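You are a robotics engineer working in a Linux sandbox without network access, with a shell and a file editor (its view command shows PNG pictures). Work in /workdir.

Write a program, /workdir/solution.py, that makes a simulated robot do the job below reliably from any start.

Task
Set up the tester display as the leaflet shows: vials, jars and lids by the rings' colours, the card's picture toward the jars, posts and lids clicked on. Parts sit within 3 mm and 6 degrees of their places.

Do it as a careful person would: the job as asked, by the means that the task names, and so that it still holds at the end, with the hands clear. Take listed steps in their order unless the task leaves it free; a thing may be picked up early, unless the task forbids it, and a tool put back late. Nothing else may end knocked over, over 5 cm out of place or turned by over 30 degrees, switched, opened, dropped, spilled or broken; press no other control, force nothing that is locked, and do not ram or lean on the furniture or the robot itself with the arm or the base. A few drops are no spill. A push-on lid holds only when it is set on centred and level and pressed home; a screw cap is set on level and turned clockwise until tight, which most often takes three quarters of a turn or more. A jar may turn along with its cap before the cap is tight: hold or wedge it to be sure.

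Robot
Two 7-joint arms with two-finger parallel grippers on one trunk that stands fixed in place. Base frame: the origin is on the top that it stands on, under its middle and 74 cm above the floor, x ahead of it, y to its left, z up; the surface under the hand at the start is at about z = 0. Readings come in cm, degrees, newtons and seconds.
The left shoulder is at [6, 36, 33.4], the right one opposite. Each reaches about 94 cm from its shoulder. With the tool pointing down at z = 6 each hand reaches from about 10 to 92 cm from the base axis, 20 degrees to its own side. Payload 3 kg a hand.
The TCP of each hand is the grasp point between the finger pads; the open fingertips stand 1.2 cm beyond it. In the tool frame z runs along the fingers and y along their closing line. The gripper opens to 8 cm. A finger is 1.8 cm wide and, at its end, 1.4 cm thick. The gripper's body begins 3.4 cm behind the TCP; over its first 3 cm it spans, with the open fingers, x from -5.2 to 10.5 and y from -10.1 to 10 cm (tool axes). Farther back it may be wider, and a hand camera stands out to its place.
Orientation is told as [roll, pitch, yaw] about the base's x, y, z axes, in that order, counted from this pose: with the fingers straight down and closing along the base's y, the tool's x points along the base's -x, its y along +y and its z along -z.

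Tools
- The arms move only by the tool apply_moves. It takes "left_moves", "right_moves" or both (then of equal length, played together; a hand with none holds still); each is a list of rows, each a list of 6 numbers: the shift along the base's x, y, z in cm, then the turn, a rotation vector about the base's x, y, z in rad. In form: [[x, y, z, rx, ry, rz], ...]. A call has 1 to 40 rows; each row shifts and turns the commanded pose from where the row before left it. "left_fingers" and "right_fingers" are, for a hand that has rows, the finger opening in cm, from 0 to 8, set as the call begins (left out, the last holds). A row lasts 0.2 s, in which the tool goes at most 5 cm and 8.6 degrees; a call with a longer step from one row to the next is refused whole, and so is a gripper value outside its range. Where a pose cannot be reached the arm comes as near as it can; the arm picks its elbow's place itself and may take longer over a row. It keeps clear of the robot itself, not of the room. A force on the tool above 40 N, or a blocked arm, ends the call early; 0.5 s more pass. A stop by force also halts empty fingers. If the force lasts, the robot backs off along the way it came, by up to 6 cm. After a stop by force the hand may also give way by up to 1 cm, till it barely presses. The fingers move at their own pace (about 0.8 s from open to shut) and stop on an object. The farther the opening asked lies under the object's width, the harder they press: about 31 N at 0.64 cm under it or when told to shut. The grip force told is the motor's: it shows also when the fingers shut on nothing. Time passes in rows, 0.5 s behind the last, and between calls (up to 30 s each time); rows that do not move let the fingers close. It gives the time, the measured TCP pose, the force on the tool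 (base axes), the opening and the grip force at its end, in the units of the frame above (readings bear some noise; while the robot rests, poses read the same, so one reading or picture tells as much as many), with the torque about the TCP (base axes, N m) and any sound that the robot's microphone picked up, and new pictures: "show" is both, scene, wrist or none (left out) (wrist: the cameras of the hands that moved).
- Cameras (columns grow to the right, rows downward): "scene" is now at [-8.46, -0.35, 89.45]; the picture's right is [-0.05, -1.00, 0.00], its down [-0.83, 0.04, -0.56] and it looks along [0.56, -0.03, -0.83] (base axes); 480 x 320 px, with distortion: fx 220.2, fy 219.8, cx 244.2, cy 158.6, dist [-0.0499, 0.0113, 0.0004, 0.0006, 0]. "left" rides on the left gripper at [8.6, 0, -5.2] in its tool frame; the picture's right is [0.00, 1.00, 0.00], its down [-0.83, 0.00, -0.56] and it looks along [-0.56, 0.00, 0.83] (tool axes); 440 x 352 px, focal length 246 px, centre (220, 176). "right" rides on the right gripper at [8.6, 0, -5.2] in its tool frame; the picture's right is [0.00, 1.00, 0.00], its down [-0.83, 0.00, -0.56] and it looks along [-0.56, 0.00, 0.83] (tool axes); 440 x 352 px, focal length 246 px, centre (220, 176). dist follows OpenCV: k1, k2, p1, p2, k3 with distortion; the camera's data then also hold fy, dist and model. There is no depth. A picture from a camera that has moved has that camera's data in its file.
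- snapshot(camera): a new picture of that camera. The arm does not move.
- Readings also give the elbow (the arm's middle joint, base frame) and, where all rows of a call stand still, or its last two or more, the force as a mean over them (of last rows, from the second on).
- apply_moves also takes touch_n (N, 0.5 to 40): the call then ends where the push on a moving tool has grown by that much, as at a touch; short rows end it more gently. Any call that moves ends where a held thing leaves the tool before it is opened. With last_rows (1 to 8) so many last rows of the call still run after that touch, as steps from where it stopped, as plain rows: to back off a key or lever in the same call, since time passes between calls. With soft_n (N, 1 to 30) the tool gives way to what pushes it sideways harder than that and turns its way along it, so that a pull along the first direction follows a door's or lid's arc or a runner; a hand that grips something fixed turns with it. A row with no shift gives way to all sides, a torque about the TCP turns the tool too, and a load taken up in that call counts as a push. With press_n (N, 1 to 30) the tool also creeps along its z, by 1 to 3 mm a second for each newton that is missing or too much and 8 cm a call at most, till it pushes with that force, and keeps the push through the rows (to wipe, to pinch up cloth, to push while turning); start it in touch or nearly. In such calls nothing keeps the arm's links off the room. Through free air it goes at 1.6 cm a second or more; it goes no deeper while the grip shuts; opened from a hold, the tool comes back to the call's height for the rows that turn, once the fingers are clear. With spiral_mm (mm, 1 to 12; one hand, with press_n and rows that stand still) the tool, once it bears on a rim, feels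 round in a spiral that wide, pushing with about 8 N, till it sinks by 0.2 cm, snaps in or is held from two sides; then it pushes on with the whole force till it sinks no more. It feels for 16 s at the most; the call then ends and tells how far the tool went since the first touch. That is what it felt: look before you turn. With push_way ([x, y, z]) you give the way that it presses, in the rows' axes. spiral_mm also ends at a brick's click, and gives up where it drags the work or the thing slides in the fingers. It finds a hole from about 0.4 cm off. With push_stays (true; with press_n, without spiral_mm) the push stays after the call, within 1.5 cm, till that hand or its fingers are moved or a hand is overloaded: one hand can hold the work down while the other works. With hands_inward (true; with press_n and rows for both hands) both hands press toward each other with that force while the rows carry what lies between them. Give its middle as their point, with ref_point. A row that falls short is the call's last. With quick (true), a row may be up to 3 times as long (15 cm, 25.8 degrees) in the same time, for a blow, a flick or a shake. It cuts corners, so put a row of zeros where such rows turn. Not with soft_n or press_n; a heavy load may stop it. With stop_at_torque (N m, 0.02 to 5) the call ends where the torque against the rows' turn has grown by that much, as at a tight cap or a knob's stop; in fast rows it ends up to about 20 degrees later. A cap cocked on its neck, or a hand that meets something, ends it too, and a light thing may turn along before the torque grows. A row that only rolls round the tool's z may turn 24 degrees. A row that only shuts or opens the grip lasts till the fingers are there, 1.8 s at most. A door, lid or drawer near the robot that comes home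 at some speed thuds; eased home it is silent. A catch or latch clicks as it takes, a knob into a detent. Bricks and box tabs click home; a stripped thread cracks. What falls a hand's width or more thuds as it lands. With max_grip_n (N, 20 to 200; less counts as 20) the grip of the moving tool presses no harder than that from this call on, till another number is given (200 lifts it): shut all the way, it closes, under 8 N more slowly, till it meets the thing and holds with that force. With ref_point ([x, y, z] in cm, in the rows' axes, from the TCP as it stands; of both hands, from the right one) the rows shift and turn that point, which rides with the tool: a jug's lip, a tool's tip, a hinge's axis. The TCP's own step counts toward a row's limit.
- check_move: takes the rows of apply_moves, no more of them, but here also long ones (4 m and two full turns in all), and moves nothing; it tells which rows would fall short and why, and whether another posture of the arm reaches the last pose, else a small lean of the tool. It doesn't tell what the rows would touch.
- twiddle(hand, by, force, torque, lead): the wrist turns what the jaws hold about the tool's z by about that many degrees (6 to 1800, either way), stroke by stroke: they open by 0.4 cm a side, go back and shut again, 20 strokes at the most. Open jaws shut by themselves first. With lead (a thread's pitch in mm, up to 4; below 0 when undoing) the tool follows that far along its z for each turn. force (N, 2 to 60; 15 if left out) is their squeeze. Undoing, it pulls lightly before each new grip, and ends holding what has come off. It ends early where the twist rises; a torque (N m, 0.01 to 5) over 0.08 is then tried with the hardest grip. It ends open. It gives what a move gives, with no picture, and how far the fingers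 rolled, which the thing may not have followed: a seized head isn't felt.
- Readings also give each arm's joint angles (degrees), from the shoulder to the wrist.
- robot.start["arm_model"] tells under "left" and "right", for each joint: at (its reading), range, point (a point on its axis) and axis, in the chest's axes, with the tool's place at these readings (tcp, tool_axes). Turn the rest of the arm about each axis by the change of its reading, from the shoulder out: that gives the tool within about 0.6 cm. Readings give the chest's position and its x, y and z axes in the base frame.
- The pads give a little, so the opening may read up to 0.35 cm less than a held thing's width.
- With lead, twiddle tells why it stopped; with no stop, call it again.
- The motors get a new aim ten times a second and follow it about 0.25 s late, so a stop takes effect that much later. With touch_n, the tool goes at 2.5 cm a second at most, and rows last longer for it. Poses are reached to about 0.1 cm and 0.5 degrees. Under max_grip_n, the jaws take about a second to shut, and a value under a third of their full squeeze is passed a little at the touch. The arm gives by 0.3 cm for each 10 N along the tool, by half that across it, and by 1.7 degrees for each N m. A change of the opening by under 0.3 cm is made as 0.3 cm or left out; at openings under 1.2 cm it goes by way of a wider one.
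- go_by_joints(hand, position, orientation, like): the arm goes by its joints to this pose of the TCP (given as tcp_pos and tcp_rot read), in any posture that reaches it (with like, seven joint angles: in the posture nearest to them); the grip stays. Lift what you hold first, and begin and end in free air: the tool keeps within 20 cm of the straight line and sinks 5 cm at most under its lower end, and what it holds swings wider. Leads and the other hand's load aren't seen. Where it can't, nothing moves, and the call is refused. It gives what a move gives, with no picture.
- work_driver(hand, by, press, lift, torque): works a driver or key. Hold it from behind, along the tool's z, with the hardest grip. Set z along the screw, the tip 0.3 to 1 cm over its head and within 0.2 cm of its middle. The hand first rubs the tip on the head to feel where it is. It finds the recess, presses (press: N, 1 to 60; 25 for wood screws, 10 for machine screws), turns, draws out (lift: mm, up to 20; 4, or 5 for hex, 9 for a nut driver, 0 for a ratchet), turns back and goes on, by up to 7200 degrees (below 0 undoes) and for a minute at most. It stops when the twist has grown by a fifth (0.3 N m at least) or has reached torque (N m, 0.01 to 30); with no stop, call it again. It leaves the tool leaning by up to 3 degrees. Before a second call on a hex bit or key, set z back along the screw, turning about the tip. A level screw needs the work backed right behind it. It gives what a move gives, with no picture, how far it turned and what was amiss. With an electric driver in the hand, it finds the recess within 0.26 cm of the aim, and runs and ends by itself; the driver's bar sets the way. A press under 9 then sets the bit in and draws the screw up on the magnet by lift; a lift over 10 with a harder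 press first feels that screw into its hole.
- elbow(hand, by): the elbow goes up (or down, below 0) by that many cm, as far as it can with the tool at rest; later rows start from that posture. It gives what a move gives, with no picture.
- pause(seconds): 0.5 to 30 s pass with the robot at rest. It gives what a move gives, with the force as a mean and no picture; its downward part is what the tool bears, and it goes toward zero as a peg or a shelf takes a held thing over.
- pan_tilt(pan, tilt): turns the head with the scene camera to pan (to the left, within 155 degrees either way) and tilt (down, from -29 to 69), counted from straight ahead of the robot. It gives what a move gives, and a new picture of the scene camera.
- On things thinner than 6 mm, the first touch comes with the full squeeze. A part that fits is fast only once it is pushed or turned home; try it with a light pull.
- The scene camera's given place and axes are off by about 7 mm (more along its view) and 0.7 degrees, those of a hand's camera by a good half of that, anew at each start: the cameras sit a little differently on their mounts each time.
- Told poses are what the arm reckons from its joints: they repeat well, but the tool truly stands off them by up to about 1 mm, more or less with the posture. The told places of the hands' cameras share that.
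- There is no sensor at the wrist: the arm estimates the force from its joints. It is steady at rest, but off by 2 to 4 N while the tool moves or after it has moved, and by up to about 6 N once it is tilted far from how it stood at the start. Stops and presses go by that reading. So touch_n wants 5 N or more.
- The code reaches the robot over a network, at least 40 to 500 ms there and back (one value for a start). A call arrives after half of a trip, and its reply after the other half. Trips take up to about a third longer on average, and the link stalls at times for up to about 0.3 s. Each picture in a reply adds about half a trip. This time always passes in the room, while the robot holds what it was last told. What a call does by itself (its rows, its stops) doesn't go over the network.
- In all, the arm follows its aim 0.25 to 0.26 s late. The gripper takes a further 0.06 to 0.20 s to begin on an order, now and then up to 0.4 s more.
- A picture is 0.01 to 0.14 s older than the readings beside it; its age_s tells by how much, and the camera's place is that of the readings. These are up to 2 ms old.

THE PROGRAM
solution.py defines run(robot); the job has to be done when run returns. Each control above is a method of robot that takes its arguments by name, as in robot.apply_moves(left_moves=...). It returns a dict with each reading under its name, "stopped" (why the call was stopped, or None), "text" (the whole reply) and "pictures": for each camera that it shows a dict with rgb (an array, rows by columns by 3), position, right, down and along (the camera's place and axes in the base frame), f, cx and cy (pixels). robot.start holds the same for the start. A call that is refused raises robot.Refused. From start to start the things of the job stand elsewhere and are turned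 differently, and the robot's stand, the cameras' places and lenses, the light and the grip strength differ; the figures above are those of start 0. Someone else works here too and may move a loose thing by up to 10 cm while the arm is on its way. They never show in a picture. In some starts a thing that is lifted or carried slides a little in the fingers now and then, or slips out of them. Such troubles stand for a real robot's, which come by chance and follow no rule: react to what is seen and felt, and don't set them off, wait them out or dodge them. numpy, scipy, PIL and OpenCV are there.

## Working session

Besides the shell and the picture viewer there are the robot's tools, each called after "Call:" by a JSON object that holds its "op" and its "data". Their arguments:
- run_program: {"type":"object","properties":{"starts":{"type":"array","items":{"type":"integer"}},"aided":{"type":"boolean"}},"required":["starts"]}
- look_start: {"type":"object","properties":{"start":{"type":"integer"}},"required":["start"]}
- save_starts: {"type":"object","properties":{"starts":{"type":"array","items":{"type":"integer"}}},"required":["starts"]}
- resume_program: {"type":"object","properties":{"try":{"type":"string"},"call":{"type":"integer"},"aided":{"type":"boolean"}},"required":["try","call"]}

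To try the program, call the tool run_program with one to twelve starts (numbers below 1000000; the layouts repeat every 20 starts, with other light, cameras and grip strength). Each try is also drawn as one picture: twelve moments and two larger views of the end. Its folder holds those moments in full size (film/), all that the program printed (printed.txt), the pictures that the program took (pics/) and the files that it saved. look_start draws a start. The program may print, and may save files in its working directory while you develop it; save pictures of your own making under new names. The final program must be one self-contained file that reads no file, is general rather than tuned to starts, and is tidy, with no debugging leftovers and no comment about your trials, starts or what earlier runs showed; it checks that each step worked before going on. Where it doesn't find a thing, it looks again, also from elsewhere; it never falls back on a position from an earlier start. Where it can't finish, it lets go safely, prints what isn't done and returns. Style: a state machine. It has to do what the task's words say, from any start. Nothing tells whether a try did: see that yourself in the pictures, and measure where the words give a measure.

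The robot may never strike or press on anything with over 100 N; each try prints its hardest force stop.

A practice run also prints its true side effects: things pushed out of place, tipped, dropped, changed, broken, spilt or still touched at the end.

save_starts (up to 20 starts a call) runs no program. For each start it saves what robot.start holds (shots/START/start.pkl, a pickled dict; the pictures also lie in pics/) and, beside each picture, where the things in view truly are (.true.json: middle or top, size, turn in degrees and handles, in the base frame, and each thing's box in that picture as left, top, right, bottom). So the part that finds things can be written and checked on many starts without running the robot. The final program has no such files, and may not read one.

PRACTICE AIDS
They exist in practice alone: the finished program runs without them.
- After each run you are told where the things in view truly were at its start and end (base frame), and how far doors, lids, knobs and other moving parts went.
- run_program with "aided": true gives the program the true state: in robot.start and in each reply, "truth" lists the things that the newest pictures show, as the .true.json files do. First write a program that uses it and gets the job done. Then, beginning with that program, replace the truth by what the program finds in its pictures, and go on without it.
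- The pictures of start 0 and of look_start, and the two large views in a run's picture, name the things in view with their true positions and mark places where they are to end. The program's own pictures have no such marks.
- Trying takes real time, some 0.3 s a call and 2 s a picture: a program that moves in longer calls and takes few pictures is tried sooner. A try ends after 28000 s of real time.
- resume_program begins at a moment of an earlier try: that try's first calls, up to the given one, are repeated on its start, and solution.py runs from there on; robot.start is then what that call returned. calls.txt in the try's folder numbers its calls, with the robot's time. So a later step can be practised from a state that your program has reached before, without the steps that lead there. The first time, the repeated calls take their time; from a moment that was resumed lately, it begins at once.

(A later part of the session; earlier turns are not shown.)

View /workdir/runs/048_start100/film.png

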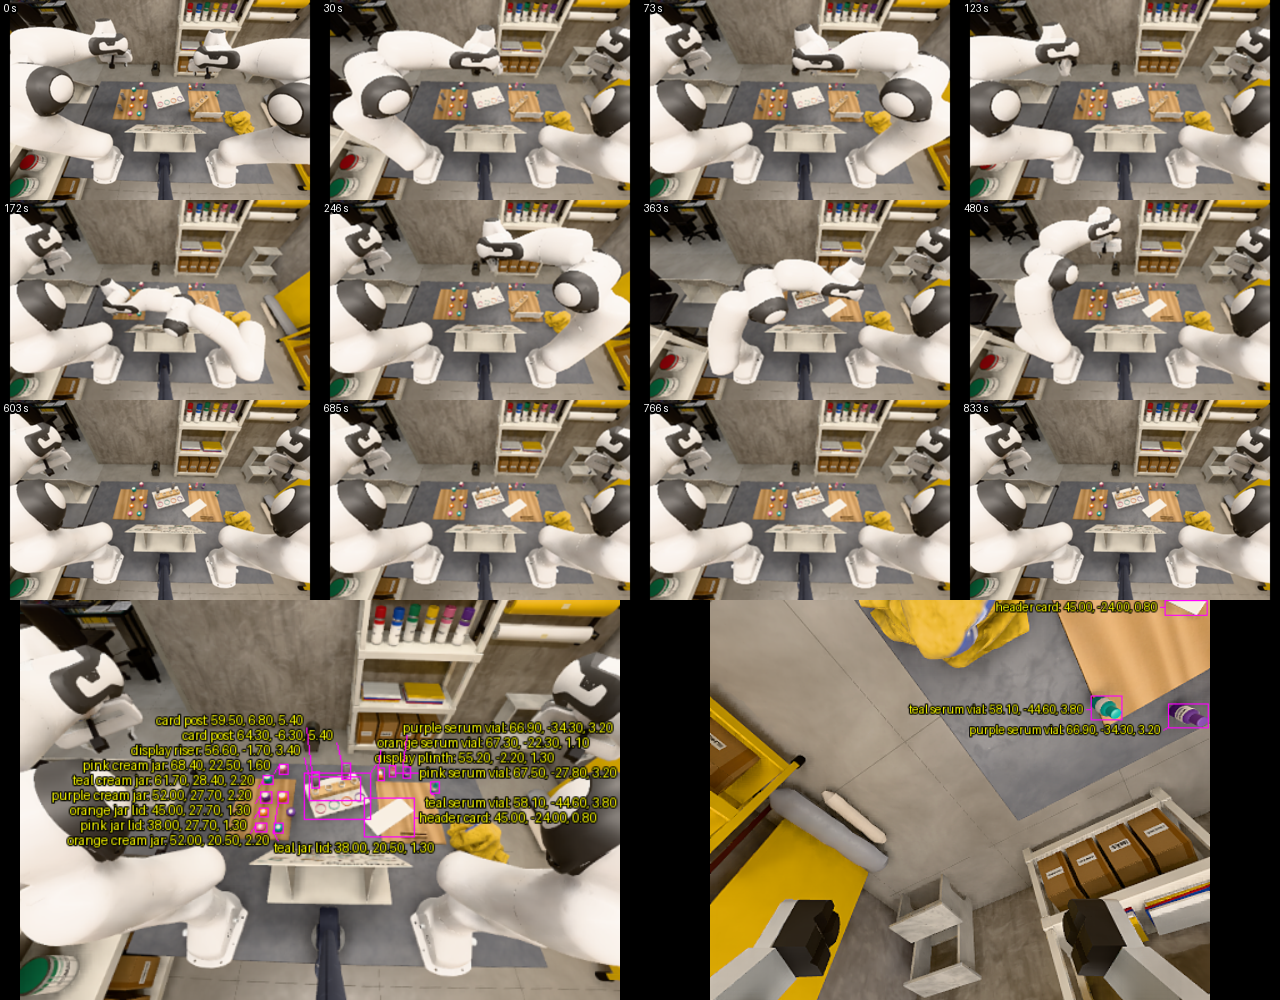

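```bash
cd /workdir; cat dev/p1_geom.py
```

```text
"""Sets up the tester display in the leaflet's order: posts, riser, card, vials, jars, lids.

Lengths are in cm and angles in degrees. A pose is a 4 x 4 matrix in the base frame. A part's
own frame has its origin in the middle of its underside, z up and x along its length.
"""
from copy import copy
from dataclasses import dataclass
from functools import cache, cached_property
from itertools import product

import cv2
import numpy as np
from scipy.optimize import least_squares, linear_sum_assignment
from scipy.spatial.transform import Rotation

# ------------------------------------------------------------------------------------ poses

UP = np.array([0.0, 0.0, 1.0])
TOOL_DOWN = np.diag([-1.0, 1.0, -1.0])


def turn(axis, degrees):
    return Rotation.from_euler(axis, degrees, degrees=True).as_matrix()


def pose_of(position=(0, 0, 0), axes=None):
    pose = np.eye(4)
    pose[:3, 3] = position
    if axes is not None:
        pose[:3, :3] = axes
    return pose


def upright(x, y, z, yaw=0.0):
    return pose_of((x, y, z), turn("z", yaw))


def inverse(pose):
    axes = pose[:3, :3].T
    return pose_of(-axes @ pose[:3, 3], axes)


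def apply(pose, points):
    return np.asarray(points, float) @ pose[:3, :3].T + pose[:3, 3]


def shifted(pose, shift):
    return pose_of(pose[:3, 3] + shift, pose[:3, :3])


def raised(pose, height):
    return shifted(pose, (height - pose[2, 3]) * UP)


def nudged(pose, twist):
    """The pose shifted by twist[:3] and turned about its origin by twist[3:] (radians)."""
    return pose_of(pose[:3, 3] + twist[:3], cv2.Rodrigues(np.array(twist[3:], float))[0] @ pose[:3, :3])


def twist_between(start, end):
    spin = Rotation.from_matrix(end[:3, :3] @ start[:3, :3].T).as_rotvec()
    return np.concatenate([end[:3, 3] - start[:3, 3], spin])


def covariance_of(spreads, axes=np.eye(3)):
    """The covariance of a twist from its spreads: three shifts and three turns (degrees) along `axes`."""
    frame = np.kron(np.eye(2), axes)
    return frame @ np.diag(np.square([*spreads[:3], *np.radians(spreads[3:])])) @ frame.T


def yaw_of(pose):
    return float(np.degrees(np.arctan2(pose[1, 0], pose[0, 0])))


def tilt_of(pose):
    return float(np.degrees(np.arccos(np.clip(pose[2, 2], -1, 1))))


def wrap(angle, period=360.0):
    return (angle + period / 2) % period - period / 2


def unit(vectors):
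    vectors = np.asarray(vectors, float)
    return vectors / np.maximum(np.linalg.norm(vectors, axis=-1, keepdims=True), 1e-9)


def tool_axes(heading, lean=0.0):
    """Fingers down, the camera looking toward `heading`, the hand leaning to the camera's side."""
    return turn("z", heading) @ turn("y", -lean) @ TOOL_DOWN


# ----------------------------------------------------------------------------------- solids


class Box:
    def __init__(self, paint, x, y, z):
        self.paint = paint
        self.low, self.high = np.array([x, y, z], float).T
        self.middle, self.half = (self.low + self.high) / 2, (self.high - self.low) / 2

    def hit(self, eye, rays):
        """How far along each ray the solid is met (inf if not), and the axis of the face met."""
        safe = np.where(np.abs(rays) < 1e-9, 1e-9, rays)
        first, second = (self.low - eye) / safe, (self.high - eye) / safe
        entries = np.minimum(first, second)
        near, far = entries.max(axis=1), np.maximum(first, second).min(axis=1)
        return np.where((near < far) & (near > 0), near, np.inf), entries.argmax(axis=1)

    def distance(self, points):
        beyond = np.abs(points - self.middle) - self.half
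        return np.linalg.norm(np.maximum(beyond, 0), axis=-1) + np.minimum(beyond.max(axis=-1), 0)

    def edges(self, eye, spacing):
        """Points along the lines that may show in a picture, and the lines' directions."""
        points, tangents = [], []
        for axis in range(3):
            along = spread(self.half[axis], spacing)
            for first in (-1, 1):
                for second in (-1, 1):
                    corner = self.middle + np.roll([0, first, second], axis) * self.half
                    points.append(corner + np.outer(along, np.eye(3)[axis]))
                    tangents.append(np.tile(np.eye(3)[axis], (len(along), 1)))
        return np.vstack(points), np.vstack(tangents)


class Tube:
    """An upright cylinder, hollow if it has a bore."""

    def __init__(self, paint, radius, z, bore=0.0, at=(0.0, 0.0)):
        self.paint, self.radius, self.bore = paint, radius, bore
        self.low, self.high = np.array([*np.subtract(at, radius), z[0]]), np.array([*np.add(at, radius), z[1]])
        self.middle, self.half = (self.low + self.high) / 2, (self.high - self.low) / 2

    def hit(self, eye, rays):
        eye = eye - self.middle
        square = np.maximum((rays[:, :2] ** 2).sum(axis=1), 1e-12)
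        closest = -(rays[:, :2] @ eye[:2]) / square
        miss = eye[:2] @ eye[:2] - square * closest ** 2
        hits = []
        for radius, side in ((self.radius, -1), (self.bore, 1)):
            reach = closest + side * np.sqrt(np.maximum(radius ** 2 - miss, 0) / square)
            met = (miss < radius ** 2 - 1e-9) & (np.abs(eye[2] + reach * rays[:, 2]) <= self.half[2])
            hits.append(np.where(met & (reach > 0), reach, np.inf))
        rise = np.where(np.abs(rays[:, 2]) < 1e-9, 1e-9, rays[:, 2])
        reach = (-np.sign(rise) * self.half[2] - eye[2]) / rise
        off = np.linalg.norm(eye[:2] + reach[:, None] * rays[:, :2], axis=1)
        hits.append(np.where((off <= self.radius) & (off >= self.bore) & (reach > 0), reach, np.inf))
        return np.min(hits, axis=0), np.where(np.argmin(hits, axis=0) == 2, 2, 0)

    def distance(self, points):
        offset = points - self.middle
        beyond = np.stack([np.linalg.norm(offset[..., :2], axis=-1) - self.radius,
                           np.abs(offset[..., 2]) - self.half[2]], axis=-1)
        return np.linalg.norm(np.maximum(beyond, 0), axis=-1) + np.minimum(beyond.max(axis=-1), 0)

    def edges(self, eye, spacing):
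        points, tangents = [], []
        for radius in (self.radius, self.bore) if self.bore else (self.radius,):
            angle = np.linspace(0, 2 * np.pi, max(10, int(2 * np.pi * radius / spacing)), endpoint=False)
            outward = np.stack([np.cos(angle), np.sin(angle), 0 * angle], axis=1)
            for side in (-1, 1):
                points.append(self.middle + radius * outward + side * self.half[2] * UP)
                tangents.append(np.cross(UP, outward))
        toward = (eye - self.middle)[:2]
        if np.hypot(*toward) > self.radius:
            along = spread(self.half[2], spacing)
            for side in (-1, 1):
                angle = np.arctan2(toward[1], toward[0]) + side * np.arccos(self.radius / np.hypot(*toward))
                flank = self.middle + self.radius * np.array([np.cos(angle), np.sin(angle), 0])
                points.append(flank + np.outer(along, UP))
                tangents.append(np.tile(UP, (len(along), 1)))
        return np.vstack(points), np.vstack(tangents)


class Slanted:
    """A solid that is set at a pose of its own within its body."""

    def __init__(self, solid, pose):
        self.solid, self.pose, self.back, self.paint = solid, pose, inverse(pose), solid.paint

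    def hit(self, eye, rays):
        return self.solid.hit(apply(self.back, eye), rays @ self.pose[:3, :3])

    def distance(self, points):
        return self.solid.distance(apply(self.back, points))

    def edges(self, eye, spacing):
        points, tangents = self.solid.edges(apply(self.back, eye), spacing)
        return apply(self.pose, points), tangents @ self.pose[:3, :3].T


def spread(half, spacing):
    count = max(1, int(round(2 * half / spacing)))
    return ((np.arange(count) + 0.5) / count * 2 - 1) * half


class Shape:
    """A rigid body made of solids.

    `symmetry` is the turn about z that maps it onto itself (0: any).
    """

    def __init__(self, solids, symmetry=360):
        self.solids, self.symmetry = solids, symmetry
        self.skin = self.edges(np.array([50.0, 0, 0]), 0.5)[0]
        self.middle = (self.skin.min(axis=0) + self.skin.max(axis=0)) / 2
        self.half = self.skin.max(axis=0) - self.middle
        self.radius = np.linalg.norm(self.half)
        self.templates = {}

    @cached_property
    def core(self):
        """The first solid alone: the one on which other things rest."""
        return Shape(self.solids[:1], min(self.symmetry, 180))

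    def edges(self, eye, spacing):
        points, tangents = zip(*(solid.edges(eye, spacing) for solid in self.solids))
        return np.vstack(points), np.vstack(tangents)

    def cast(self, eye, rays):
        """Per ray: how far the body is, which solid is met (-1: none), and the axis of the face met."""
        reach, face = np.array([solid.hit(eye, rays) for solid in self.solids]).transpose(1, 0, 2)
        index, each = reach.argmin(axis=0), np.arange(len(rays))
        return reach[index, each], np.where(np.isfinite(reach[index, each]), index, -1), face[index, each]

    def distance(self, points):
        return min(solid.distance(points).min() for solid in self.solids)

    def nearest_alike(self, pose, other):
        """Of the poses that look just like `pose`, the one that is nearest to `other`."""
        axes = pose[:3, :3].T @ other[:3, :3]
        spin = np.degrees(np.arctan2(axes[1, 0] - axes[0, 1], axes[0, 0] + axes[1, 1]))
        return pose @ upright(0, 0, 0, spin - wrap(spin, self.symmetry) if self.symmetry else spin)

    def separation(self, pose, other):
        """How far any point of the body moves at most between two poses."""
        moves = apply(self.nearest_alike(pose, other), self.skin) - apply(other, self.skin)
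        return np.linalg.norm(moves, axis=1).max()


def gap_between(shape, pose, other, other_pose, enough=4.0):
    """The clearance between two bodies, exact only where it is less than `enough`."""
    gap = enough
    for first, second, relative in ((shape, other, inverse(other_pose) @ pose),
                                    (other, shape, inverse(pose) @ other_pose)):
        if np.linalg.norm(apply(relative, first.middle) - second.middle) > first.radius + second.radius + enough:
            break
        points = apply(relative, first.skin)
        points = points[np.all(np.abs(points - second.middle) < second.half + enough, axis=1)]
        if len(points):
            gap = min(gap, second.distance(points))
    return gap
```

```bash
cd /workdir; cat dev/p5_world.py
```

```text
# ------------------------------------------------------------------------------------ world

WORK_RADIUS = 55.0                  # the parts lie within this distance of the plinth
REACH = 100.0                       # and within this distance of the robot
LOOSE = covariance_of((0.8, 0.8, 0.4, 3, 3, 8))
IN_HOLDER = covariance_of((0.8, 0.8, 0.06, 0.3, 0.3, 6))
STANDING = covariance_of((0.5, 0.5, 0.08, 0.2, 0.2, 2))
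SEATED = covariance_of((0.15, 0.15, 0.04, 0.3, 0.3, 1))
CERTAIN, SURE, LIKELY = 0.8, 0.6, 0.45      # scores that end a search, that make a find, and that bear out a guess


@dataclass(eq=False)
class Thing:
    kind: str
    shape: Shape
    colour: str = None
    base: "Thing" = None            # what it is to be set on
    seat: np.ndarray = None         # its place there, in the base's frame
    pose: np.ndarray = None
    doubt: np.ndarray = None        # the pose's covariance, in the thing's own axes
    score: float = 0.0              # of the match that found it; 0 while it is missing
    placed: bool = False
    clicked: bool = False
    dropped: bool = False
    tries: int = 0
    shunned: tuple = ()             # tool poses at which a step with it went wrong

    def __str__(self):
        return f"{self.colour} {self.kind}" if self.colour else self.kind

    @property
    def middle(self):
        return apply(self.pose, self.shape.middle)

    @property
    def looseness(self):
        """How far from a guess, and from its way of resting, the thing may be found."""
        return {"plinth": STANDING, "card": IN_HOLDER}.get(self.kind, LOOSE)

    def seat_pose(self):
        """Its place on its base, turned as nearly as may be to how it is now."""
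        return self.shape.nearest_alike(self.base.pose @ self.seat, self.pose)

    def is_seated(self, pose):
        """Whether the thing sits in its place when it is at that pose. A click has proved the last millimetres."""
        twist = twist_between(self.shape.nearest_alike(self.base.pose @ self.seat, pose), pose)
        errors = np.linalg.norm(twist[:2]) / 0.3, abs(twist[2]) / 0.3, np.degrees(np.linalg.norm(twist[3:])) / 5
        return max(errors) < (4 if self.clicked else 1)

    def off_centre(self, pose):
        """How far along its slots the card is from the middle when it is at that pose; 0 if that is near enough."""
        along = apply(inverse(self.seat_pose()), pose[:3, 3])[0]
        return along if self.kind == "card" and abs(along) > min(0.3, 0.15 + 0.04 * self.tries) else 0.0

    def believe(self, pose, covariance):
        frame = np.kron(np.eye(2), pose[:3, :3])
        self.pose, self.doubt = pose, frame.T @ covariance @ frame

    def observe(self, match):
        """Blends a match into the estimate, or starts afresh from it where the two disagree."""
        pose, covariance = match.pose, match.covariance
        if self.score:
            frame = np.kron(np.eye(2), self.pose[:3, :3])
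            known = frame @ self.doubt @ frame.T
            twist, weight = twist_between(self.pose, pose), np.linalg.inv(known + covariance)
            if twist @ weight @ twist < 25:
                pose, covariance = nudged(self.pose, known @ weight @ twist), known - known @ weight @ known
        self.believe(pose, covariance)
        self.score = max(self.score, match.score)

    def resting_pose(self):
        """The estimate without a tilt that is too small to be real; a round thing that lies has -x up."""
        pose, axis = self.pose, self.pose[:3, 2]
        if np.linalg.norm(axis[:2]) * self.shape.radius < 0.15:
            pose = pose_of(axes=turn("z", yaw_of(pose)) @ turn("x", 180 * (axis[2] < 0)))
        elif tilt_of(pose) >= 45 and not self.shape.symmetry:
            pose = pose_of(axes=turn("z", np.degrees(np.arctan2(axis[1], axis[0]))) @ turn("y", tilt_of(pose)))
        return pose_of(self.middle - pose[:3, :3] @ self.shape.middle, pose[:3, :3])


def rests_of(thing):
    """The ways in which a thing may rest on the table or a board, the usual one first."""
    tilts = [0]
    if thing.kind == "vial" or (thing.kind in ("post", "jar", "lid") and thing.tries):
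        tilts += [90]
    if thing.kind in ("jar", "lid") and (thing.dropped or thing.tries > 1):
        tilts += [180]
    if thing.dropped:
        tilts += [25, 155, 65, 115] if 180 in tilts else [25, 65]
    axes = [turn(axis, tilt) for tilt in tilts for axis in ("yx" if tilt and thing.shape.symmetry else "y")]
    return [pose_of((0, 0, BOARD_TOP / 2 - (thing.shape.skin @ each[2]).min()), each) for each in axes]


def shows_picture(view, pose):
    """Whether the card's picture is on its side of -y; None if the view is too flat to tell."""
    eye = apply(inverse(pose), view.eye)
    x, z = np.meshgrid(np.linspace(-8.5, 8.5, 18), np.linspace(3.2, 7.6, 6))
    points = np.column_stack([x.ravel(), np.full(x.size, 0.2 * np.sign(eye[1])), z.ravel()])
    pixels = view.project(apply(pose, points))
    clear = view.inside(pixels) & (view.meets(apply(pose, points), view.blockers)[0] > 0)
    if abs(unit(eye - points.mean(axis=0))[1]) < 0.25 or clear.mean() < 0.5:
        return None
    return bool((view.channels_at(pixels[clear])[:, CHANNELS.index("teal")].mean() > 0.2) == (eye[1] < 0))


def slot_at_foot(view, pose, before):
    """Whether a lying post is the other way round: by the dark lines at its slot, or else by its pose before."""
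    x, y = np.sign(apply(inverse(pose), view.eye)[:2])
    across, along = np.meshgrid(np.linspace(-0.7, 0.7, 15), np.linspace(-1, 1, 13))
    slit = np.stack([0 * along + 1.3 * x, across, 6.9 + 0.4 * along], axis=-1)
    seam = np.stack([0.9 * along, 0 * along + 0.9 * y, SLOT_FLOOR + across], axis=-1)

    def darkness(points, width):
        light = view.channels_at(view.project(apply(pose, points)))[..., CHANNELS.index("light")].mean(axis=0)
        return max(0.0, (np.minimum(light[:-2 * width], light[2 * width:]) - light[width:-width]).max())

    top, foot = (darkness(slit * [1, 1, sense] + [0, 0, end], 4) + 10 * darkness(seam * [1, 1, sense] + [0, 0, end], 2)
                 for sense, end in ((1, 0), (-1, 8)))
    if abs(top - foot) > 0.12:
        return foot > top
    return before is not None and pose[:3, 2] @ before[:3, 2] < 0


class World:
    """What is known to be on the table."""

    def __init__(self, fixtures):
        self.plinth = Thing("plinth", plinth_shape(COLOURS))
        self.parts, self.fixtures = [], list(fixtures)
        self.footing = [(0.0, 0.0)]         # points that are known to be on the table

    def list_parts(self, ring_colours):
        """The parts and their places, in the leaflet's order."""
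        plinth = self.plinth
        riser = Thing("riser", riser_shape(), None, plinth, upright(0, RISER_ROW, PLINTH_TOP))
        columns = list(zip(ring_colours, COLUMNS))
        jars = [Thing("jar", jar_shape(colour), colour, plinth, upright(x, RING_ROW, PLINTH_TOP)) for colour, x in columns]
        self.parts = [
            *(Thing("post", post_shape(), None, plinth, upright(x, POST_ROW, PLINTH_TOP)) for x in both_ways(POST_SPAN)),
            riser,
            Thing("card", card_shape(), None, plinth, upright(0, POST_ROW, PLINTH_TOP + SLOT_FLOOR)),
            *(Thing("vial", vial_shape(colour), colour, riser, upright(x, 0, RISER_TOP)) for colour, x in columns),
            *jars,
            *(Thing("lid", lid_shape(jar.colour), jar.colour, jar, upright(0, 0, JAR_SHOULDER)) for jar in jars)]

    def bodies(self, *but):
        """Everything to keep off, a missing part included where it was last seen."""
        things = [thing for thing in (self.plinth, *self.parts) if thing.pose is not None and thing not in but]
        return [(thing.shape, thing.pose) for thing in things] + self.fixtures

    def carry_along(self, base, pose):
        """Gives a thing a new pose, and moves what is set on it likewise."""
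        for part in self.parts:
            if part.placed and part.base is base:
                self.carry_along(part, pose @ inverse(base.pose) @ part.pose)
        base.pose = pose

    def match(self, view, thing, doubt=None, quick=False):
        pose = upright(*thing.pose[:2, 3], 0, yaw_of(thing.pose)) if thing is self.plinth else thing.pose
        doubt = thing.looseness if doubt is None else doubt
        match = (fit if quick else best_fit)(view, thing.shape, pose, doubt, self.bodies(thing))
        if thing.colour and not has_colour(view, thing.shape, match.pose, self.bodies(thing), thing.colour):
            match.quality = 0.0
        return match

    def find(self, view, thing, middle, radius):
        """The best match for a thing in a region, unless a surer find stands there already."""
        best, others = Match(np.eye(4)), self.bodies(thing)
        for poses in self.guesses(view, thing, middle, radius):
            for pose in poses:
                match = fit(view, thing.shape, pose, thing.looseness, others, reaches=(7, 4, 3, 2, 1.5))
                leans, lowest = 15 < tilt_of(match.pose) % 90 < 75, apply(match.pose, thing.shape.skin)[:, 2].min()
                if (thing.kind == "post" and lowest > 4.5) or np.linalg.norm(match.pose[:2, 3]) > REACH:
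                    continue                    # nothing would bear it there
                if thing.dropped and (leans or lowest > 2.0):
                    match.painted *= 0.85       # it is less likely to lean, or to lie on top of something
                if (match.score > max(best.score, SURE) and self.has_room(thing, match)
                        and (not thing.colour or has_colour(view, thing.shape, match.pose, others, thing.colour))
                        and (thing.kind != "lid" or stands_out(view, thing.shape, match.pose, others, thing.colour))):
                    best = match
            if best.score > CERTAIN:
                break
        if thing.kind == "post" and tilt_of(best.pose) > 45 and slot_at_foot(view, best.pose, thing.pose):
            best.pose = best.pose @ pose_of(2 * thing.shape.middle, turn("y", 180))
        return best

    def guesses(self, view, thing, middle, radius):
        """Poses to try, for one way of resting after another. Only a dropped part can lie on the display."""
        known = [] if thing.pose is None else [thing.pose, thing.seat_pose()] if thing.dropped else [thing.pose]
        if thing.kind in RIMS:
            places = search_rims(view, RIMS[thing.kind], BOARD_TOP + 2 * thing.shape.half[2], middle, radius)
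            flips = range(0, thing.shape.symmetry, 180)
            yield known + [upright(x, y, BOARD_TOP, yaw + flip) for x, y, yaw in places for flip in flips]
        elif thing is self.plinth:
            poses = search(view, thing.shape.core, np.eye(4), middle, radius)
            yield [pose @ upright(0, 0, 0, flip) for pose in poses for flip in (0, 180)]
        else:
            for rest in rests_of(thing):
                if thing.kind == "post" and tilt_of(rest) > 80:
                    poses = search_lying(view, thing.shape, rest, middle, radius)
                else:
                    poses = search(view, thing.shape, rest, middle, radius, thing.colour)
                if thing.kind == "post" and thing.dropped and tilt_of(rest) < 1:
                    poses += search(view, POST_ON_WHITE, upright(0, 0, PLINTH_TOP), self.plinth.middle, 12.0, gain=3.0)
                yield known + [self.on_top(view, thing, pose) if thing.dropped else pose for pose in poses]
                known = []

    def on_top(self, view, thing, pose):
        """A pose moved toward the eye until it rests on the display and not within it."""
        toward = view.eye - apply(pose, thing.shape.middle)
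        while pose[2, 3] < view.eye[2] / 2 and self.sinks_in(thing, pose, 0.1):
            pose = shifted(pose, 0.25 * toward / toward[2])
        return pose

    def sinks_in(self, thing, pose, depth):
        display = [other for other in (self.plinth, *self.parts) if other is self.plinth or other.placed]
        return any(gap_between(thing.shape, pose, other.shape.core if thing.dropped else other.shape, other.pose, 0.0) < -depth
                   for other in display if other is not thing)

    def rivals(self, thing, pose):
        """The loose parts that are thought to stand where a thing is seen."""
        return [other for other in self.parts if other is not thing and other.score and not other.placed
                and (gap_between(thing.shape, pose, other.shape, other.pose, 0.0) < -0.35
                     or np.linalg.norm(apply(pose, thing.shape.middle) - other.middle) < 1.5)]

    def is_twin(self, thing, pose):
        """Whether what is seen at a pose is another part of the same kind that is already set."""
        return any(np.linalg.norm(apply(pose, thing.shape.middle) - other.middle) < 1.5
                   for other in self.parts if other.placed and other.kind == thing.kind and other is not thing)

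    def has_room(self, thing, match):
        sunk = thing is not self.plinth and self.sinks_in(thing, match.pose, 0.7 if thing.dropped else 0.35)
        return (not sunk and not self.is_twin(thing, match.pose)
                and all(rival.score < match.score - 0.1 for rival in self.rivals(thing, match.pose)))

    def adopt(self, thing, match):
        """Takes a find as the thing's new pose; whatever was thought to stand there is missing."""
        for rival in self.rivals(thing, match.pose):
            rival.score = 0.0
        if thing.pose is not None:
            match.pose = thing.shape.nearest_alike(match.pose, thing.pose)
        thing.score = 0.0
        thing.observe(match)

    def discover(self, view, thing, middle, radius, to_beat=0.0):
        match = self.find(view, thing, middle, radius)
        if match.score > to_beat:
            self.adopt(thing, match)
        return match.score > to_beat

    def follow(self, view, thing, careful=False):
        """Brings a loose thing's pose up to date. False if the view should show it and does not."""
        edge_on = thing.kind == "card" and shows_picture(view, thing.pose) is None
        match = self.match(view, thing, SEATED if edge_on else None, quick=not careful)
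        if match.in_view < 0.4 or (edge_on and match.quality > LIKELY):
            return True
        if match.quality < (CERTAIN if careful else LIKELY):
            found = self.find(view, thing, thing.middle, 12.0)
            if found.score > match.score + 0.1:
                self.adopt(thing, found)
                return True
        if match.quality > LIKELY:
            thing.observe(match)
        return match.quality > LIKELY

    def update(self, view, but=None):
        """Follows the loose parts near the camera."""
        for part in self.parts:
            if (part.score and not part.placed and part is not but and np.linalg.norm(part.middle - view.eye) < 48
                    and view.inside(view.project(part.middle))):
                self.follow(view, part)

    def scan(self, view, middle, radius):
        """Searches a region for the missing parts, the large ones first, and for better matches of the others."""
        for _ in range(2):
            wanted = sorted((part for part in self.parts if part.score < 0.88 and not part.placed),
                            key=lambda part: part.colour is not None)
            if not [part for part in wanted if self.discover(view, part, middle, radius, part.score + 0.05)]:
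                break

    def places_to_search(self, scene):
        """Spots that together cover the work area, first those that show the most wood and colour."""
        points = grid(self.plinth.middle, WORK_RADIUS, 1.5, 1.5)
        points = points[scene.inside(scene.project(points))]
        seen = scene.channels_at(scene.project(points))
        weights = 0.03 + seen[:, CHANNELS.index("wood")] + 10 * seen[:, CHANNELS.index("coloured")]
        spots = grid(self.plinth.middle, WORK_RADIUS - 15, 4.0, 1.5)
        cover = ramp(np.linalg.norm(spots[:, None] - points, axis=2), 26, 8)
        for _ in range(10):
            best = (cover @ weights).argmax()
            weights = weights * (1 - cover[best]) ** 2
            yield spots[best]


def bare_spots(view, footing, middle, radius, size):
    """Points on the table or a board around which the view shows nothing but even ground."""
    spots, table = [], cv2.convexHull(np.array(footing, np.float32))
    for spot in grid(middle, radius, 2.5, BOARD_TOP / 2):
        points = grid(spot, size, 0.7, spot[2])
        if (cv2.pointPolygonTest(table, spot[:2].tolist(), False) > 0 and view.inside(view.project(points)).all()
                and (view.meets(points, view.blockers)[0] > 0).all()):
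            seen = view.channels_at(view.project(points), blur=1)
            wood, light = seen[:, CHANNELS.index("wood")], seen[:, CHANNELS.index("light")]
            if np.ptp(wood) < 0.6 and np.ptp(light) < 0.7 and seen[:, CHANNELS.index("coloured")].max() < 0.5:
                spots.append(spot * [1, 1, 2 * (wood.mean() > 0.5)])
    return spots


def clutter_in(scene, middle):
    """The yellow cloth that lies beside the work, as columns to keep off."""
    points = grid(middle, WORK_RADIUS + 10, 1.0, 4.0)
    points = points[scene.inside(scene.project(points))]
    column, row = np.rint(scene.project(points)).astype(int).T
    cells, counts = np.unique(np.round(points[scene.yellow[row, column] > 0.5, :2] / 5), axis=0, return_counts=True)
    return [(Shape([Tube("cloth", 3.0, (0, 7.0))]), upright(*(5 * cell), 0)) for cell in cells[counts > 10]]


def best_match(view, shape, middle, radius):
    """The best match for a large thing that stands on the table."""
    doubt = covariance_of((2, 2, 0.5, 0.7, 0.7, 6))
    matches = [fit(view, shape, pose, doubt, reaches=(9, 6, 4, 3, 2, 1.5))
               for pose in search(view, shape, np.eye(4), middle, radius)]
    return max(matches, key=lambda match: match.score, default=Match(np.eye(4)))


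def read_rings(sightings):
    """The turn (0 or 180) that puts the plinth's rings on its side of -y, and their colours along x."""
    angle = np.linspace(0, 2 * np.pi, 24, endpoint=False)
    circle = np.column_stack([2.13 * np.cos(angle), 2.13 * np.sin(angle), np.full(len(angle), 2.0)])
    rings = np.array([circle + [x, RING_ROW, 0] for x in COLUMNS])
    readings = []
    for flip in (0, 180):
        shown = 0
        for view, pose in sightings:
            points = apply(pose @ upright(0, 0, 0, flip), rings)
            shown = shown + view.channels_at(view.project(points))[..., :len(COLOURS)].mean(axis=1) / len(sightings)
        order = linear_sum_assignment(-shown)
        readings.append((shown[order].mean(), flip, [COLOURS[index] for index in order[1]]))
    strength, flip, colours = max(readings)
    if strength < 0.15:
        raise Trouble("the rings' colours cannot be made out")
    return flip, colours


def calibrate(views, shape, guesses):
    """How a hand's camera really sits on its mount, and the pose of the thing that all views show."""
    doubt = covariance_of((1, 1, 1, 1.5, 1.5, 3))
    seen = [(view, max((fit(view, shape, pose, doubt, reaches=(9, 5, 3, 2, 1.5, 1.5)) for pose in guesses),
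                       key=lambda match: match.quality)) for view in views]
    seen = [(view, match, np.linalg.cholesky(np.linalg.inv(match.covariance)).T)
            for view, match in seen if match.quality > CERTAIN]
    if len(seen) < 3:
        raise Trouble("too few views show the plinth well")
    start = upright(*seen[0][1].pose[:2, 3], 0, yaw_of(seen[0][1].pose))
    spreads = np.array([0.6, 0.6, 0.6, *np.radians([0.7] * 3), 9, 9, 0.04, *np.radians([0.1, 0.1, 30])])

    def misses(values):
        mount, pose = nudged(np.eye(4), values[:6]), nudged(start, values[6:])
        return np.array([twist_between(match.pose, view.pose @ inverse(view.told @ mount) @ pose) for view, match, _ in seen])

    def residuals(values):
        return np.concatenate([*(weight @ miss for (_, _, weight), miss in zip(seen, misses(values))), values / spreads])

    values = least_squares(residuals, np.zeros(12), x_scale=spreads, loss="soft_l1", f_scale=2.0).x
    if np.linalg.norm(misses(values)[:, :3], axis=1).max() > 0.3:
        raise Trouble("the views of the plinth disagree")
    return nudged(np.eye(4), values[:6]), nudged(start, values[6:])
```

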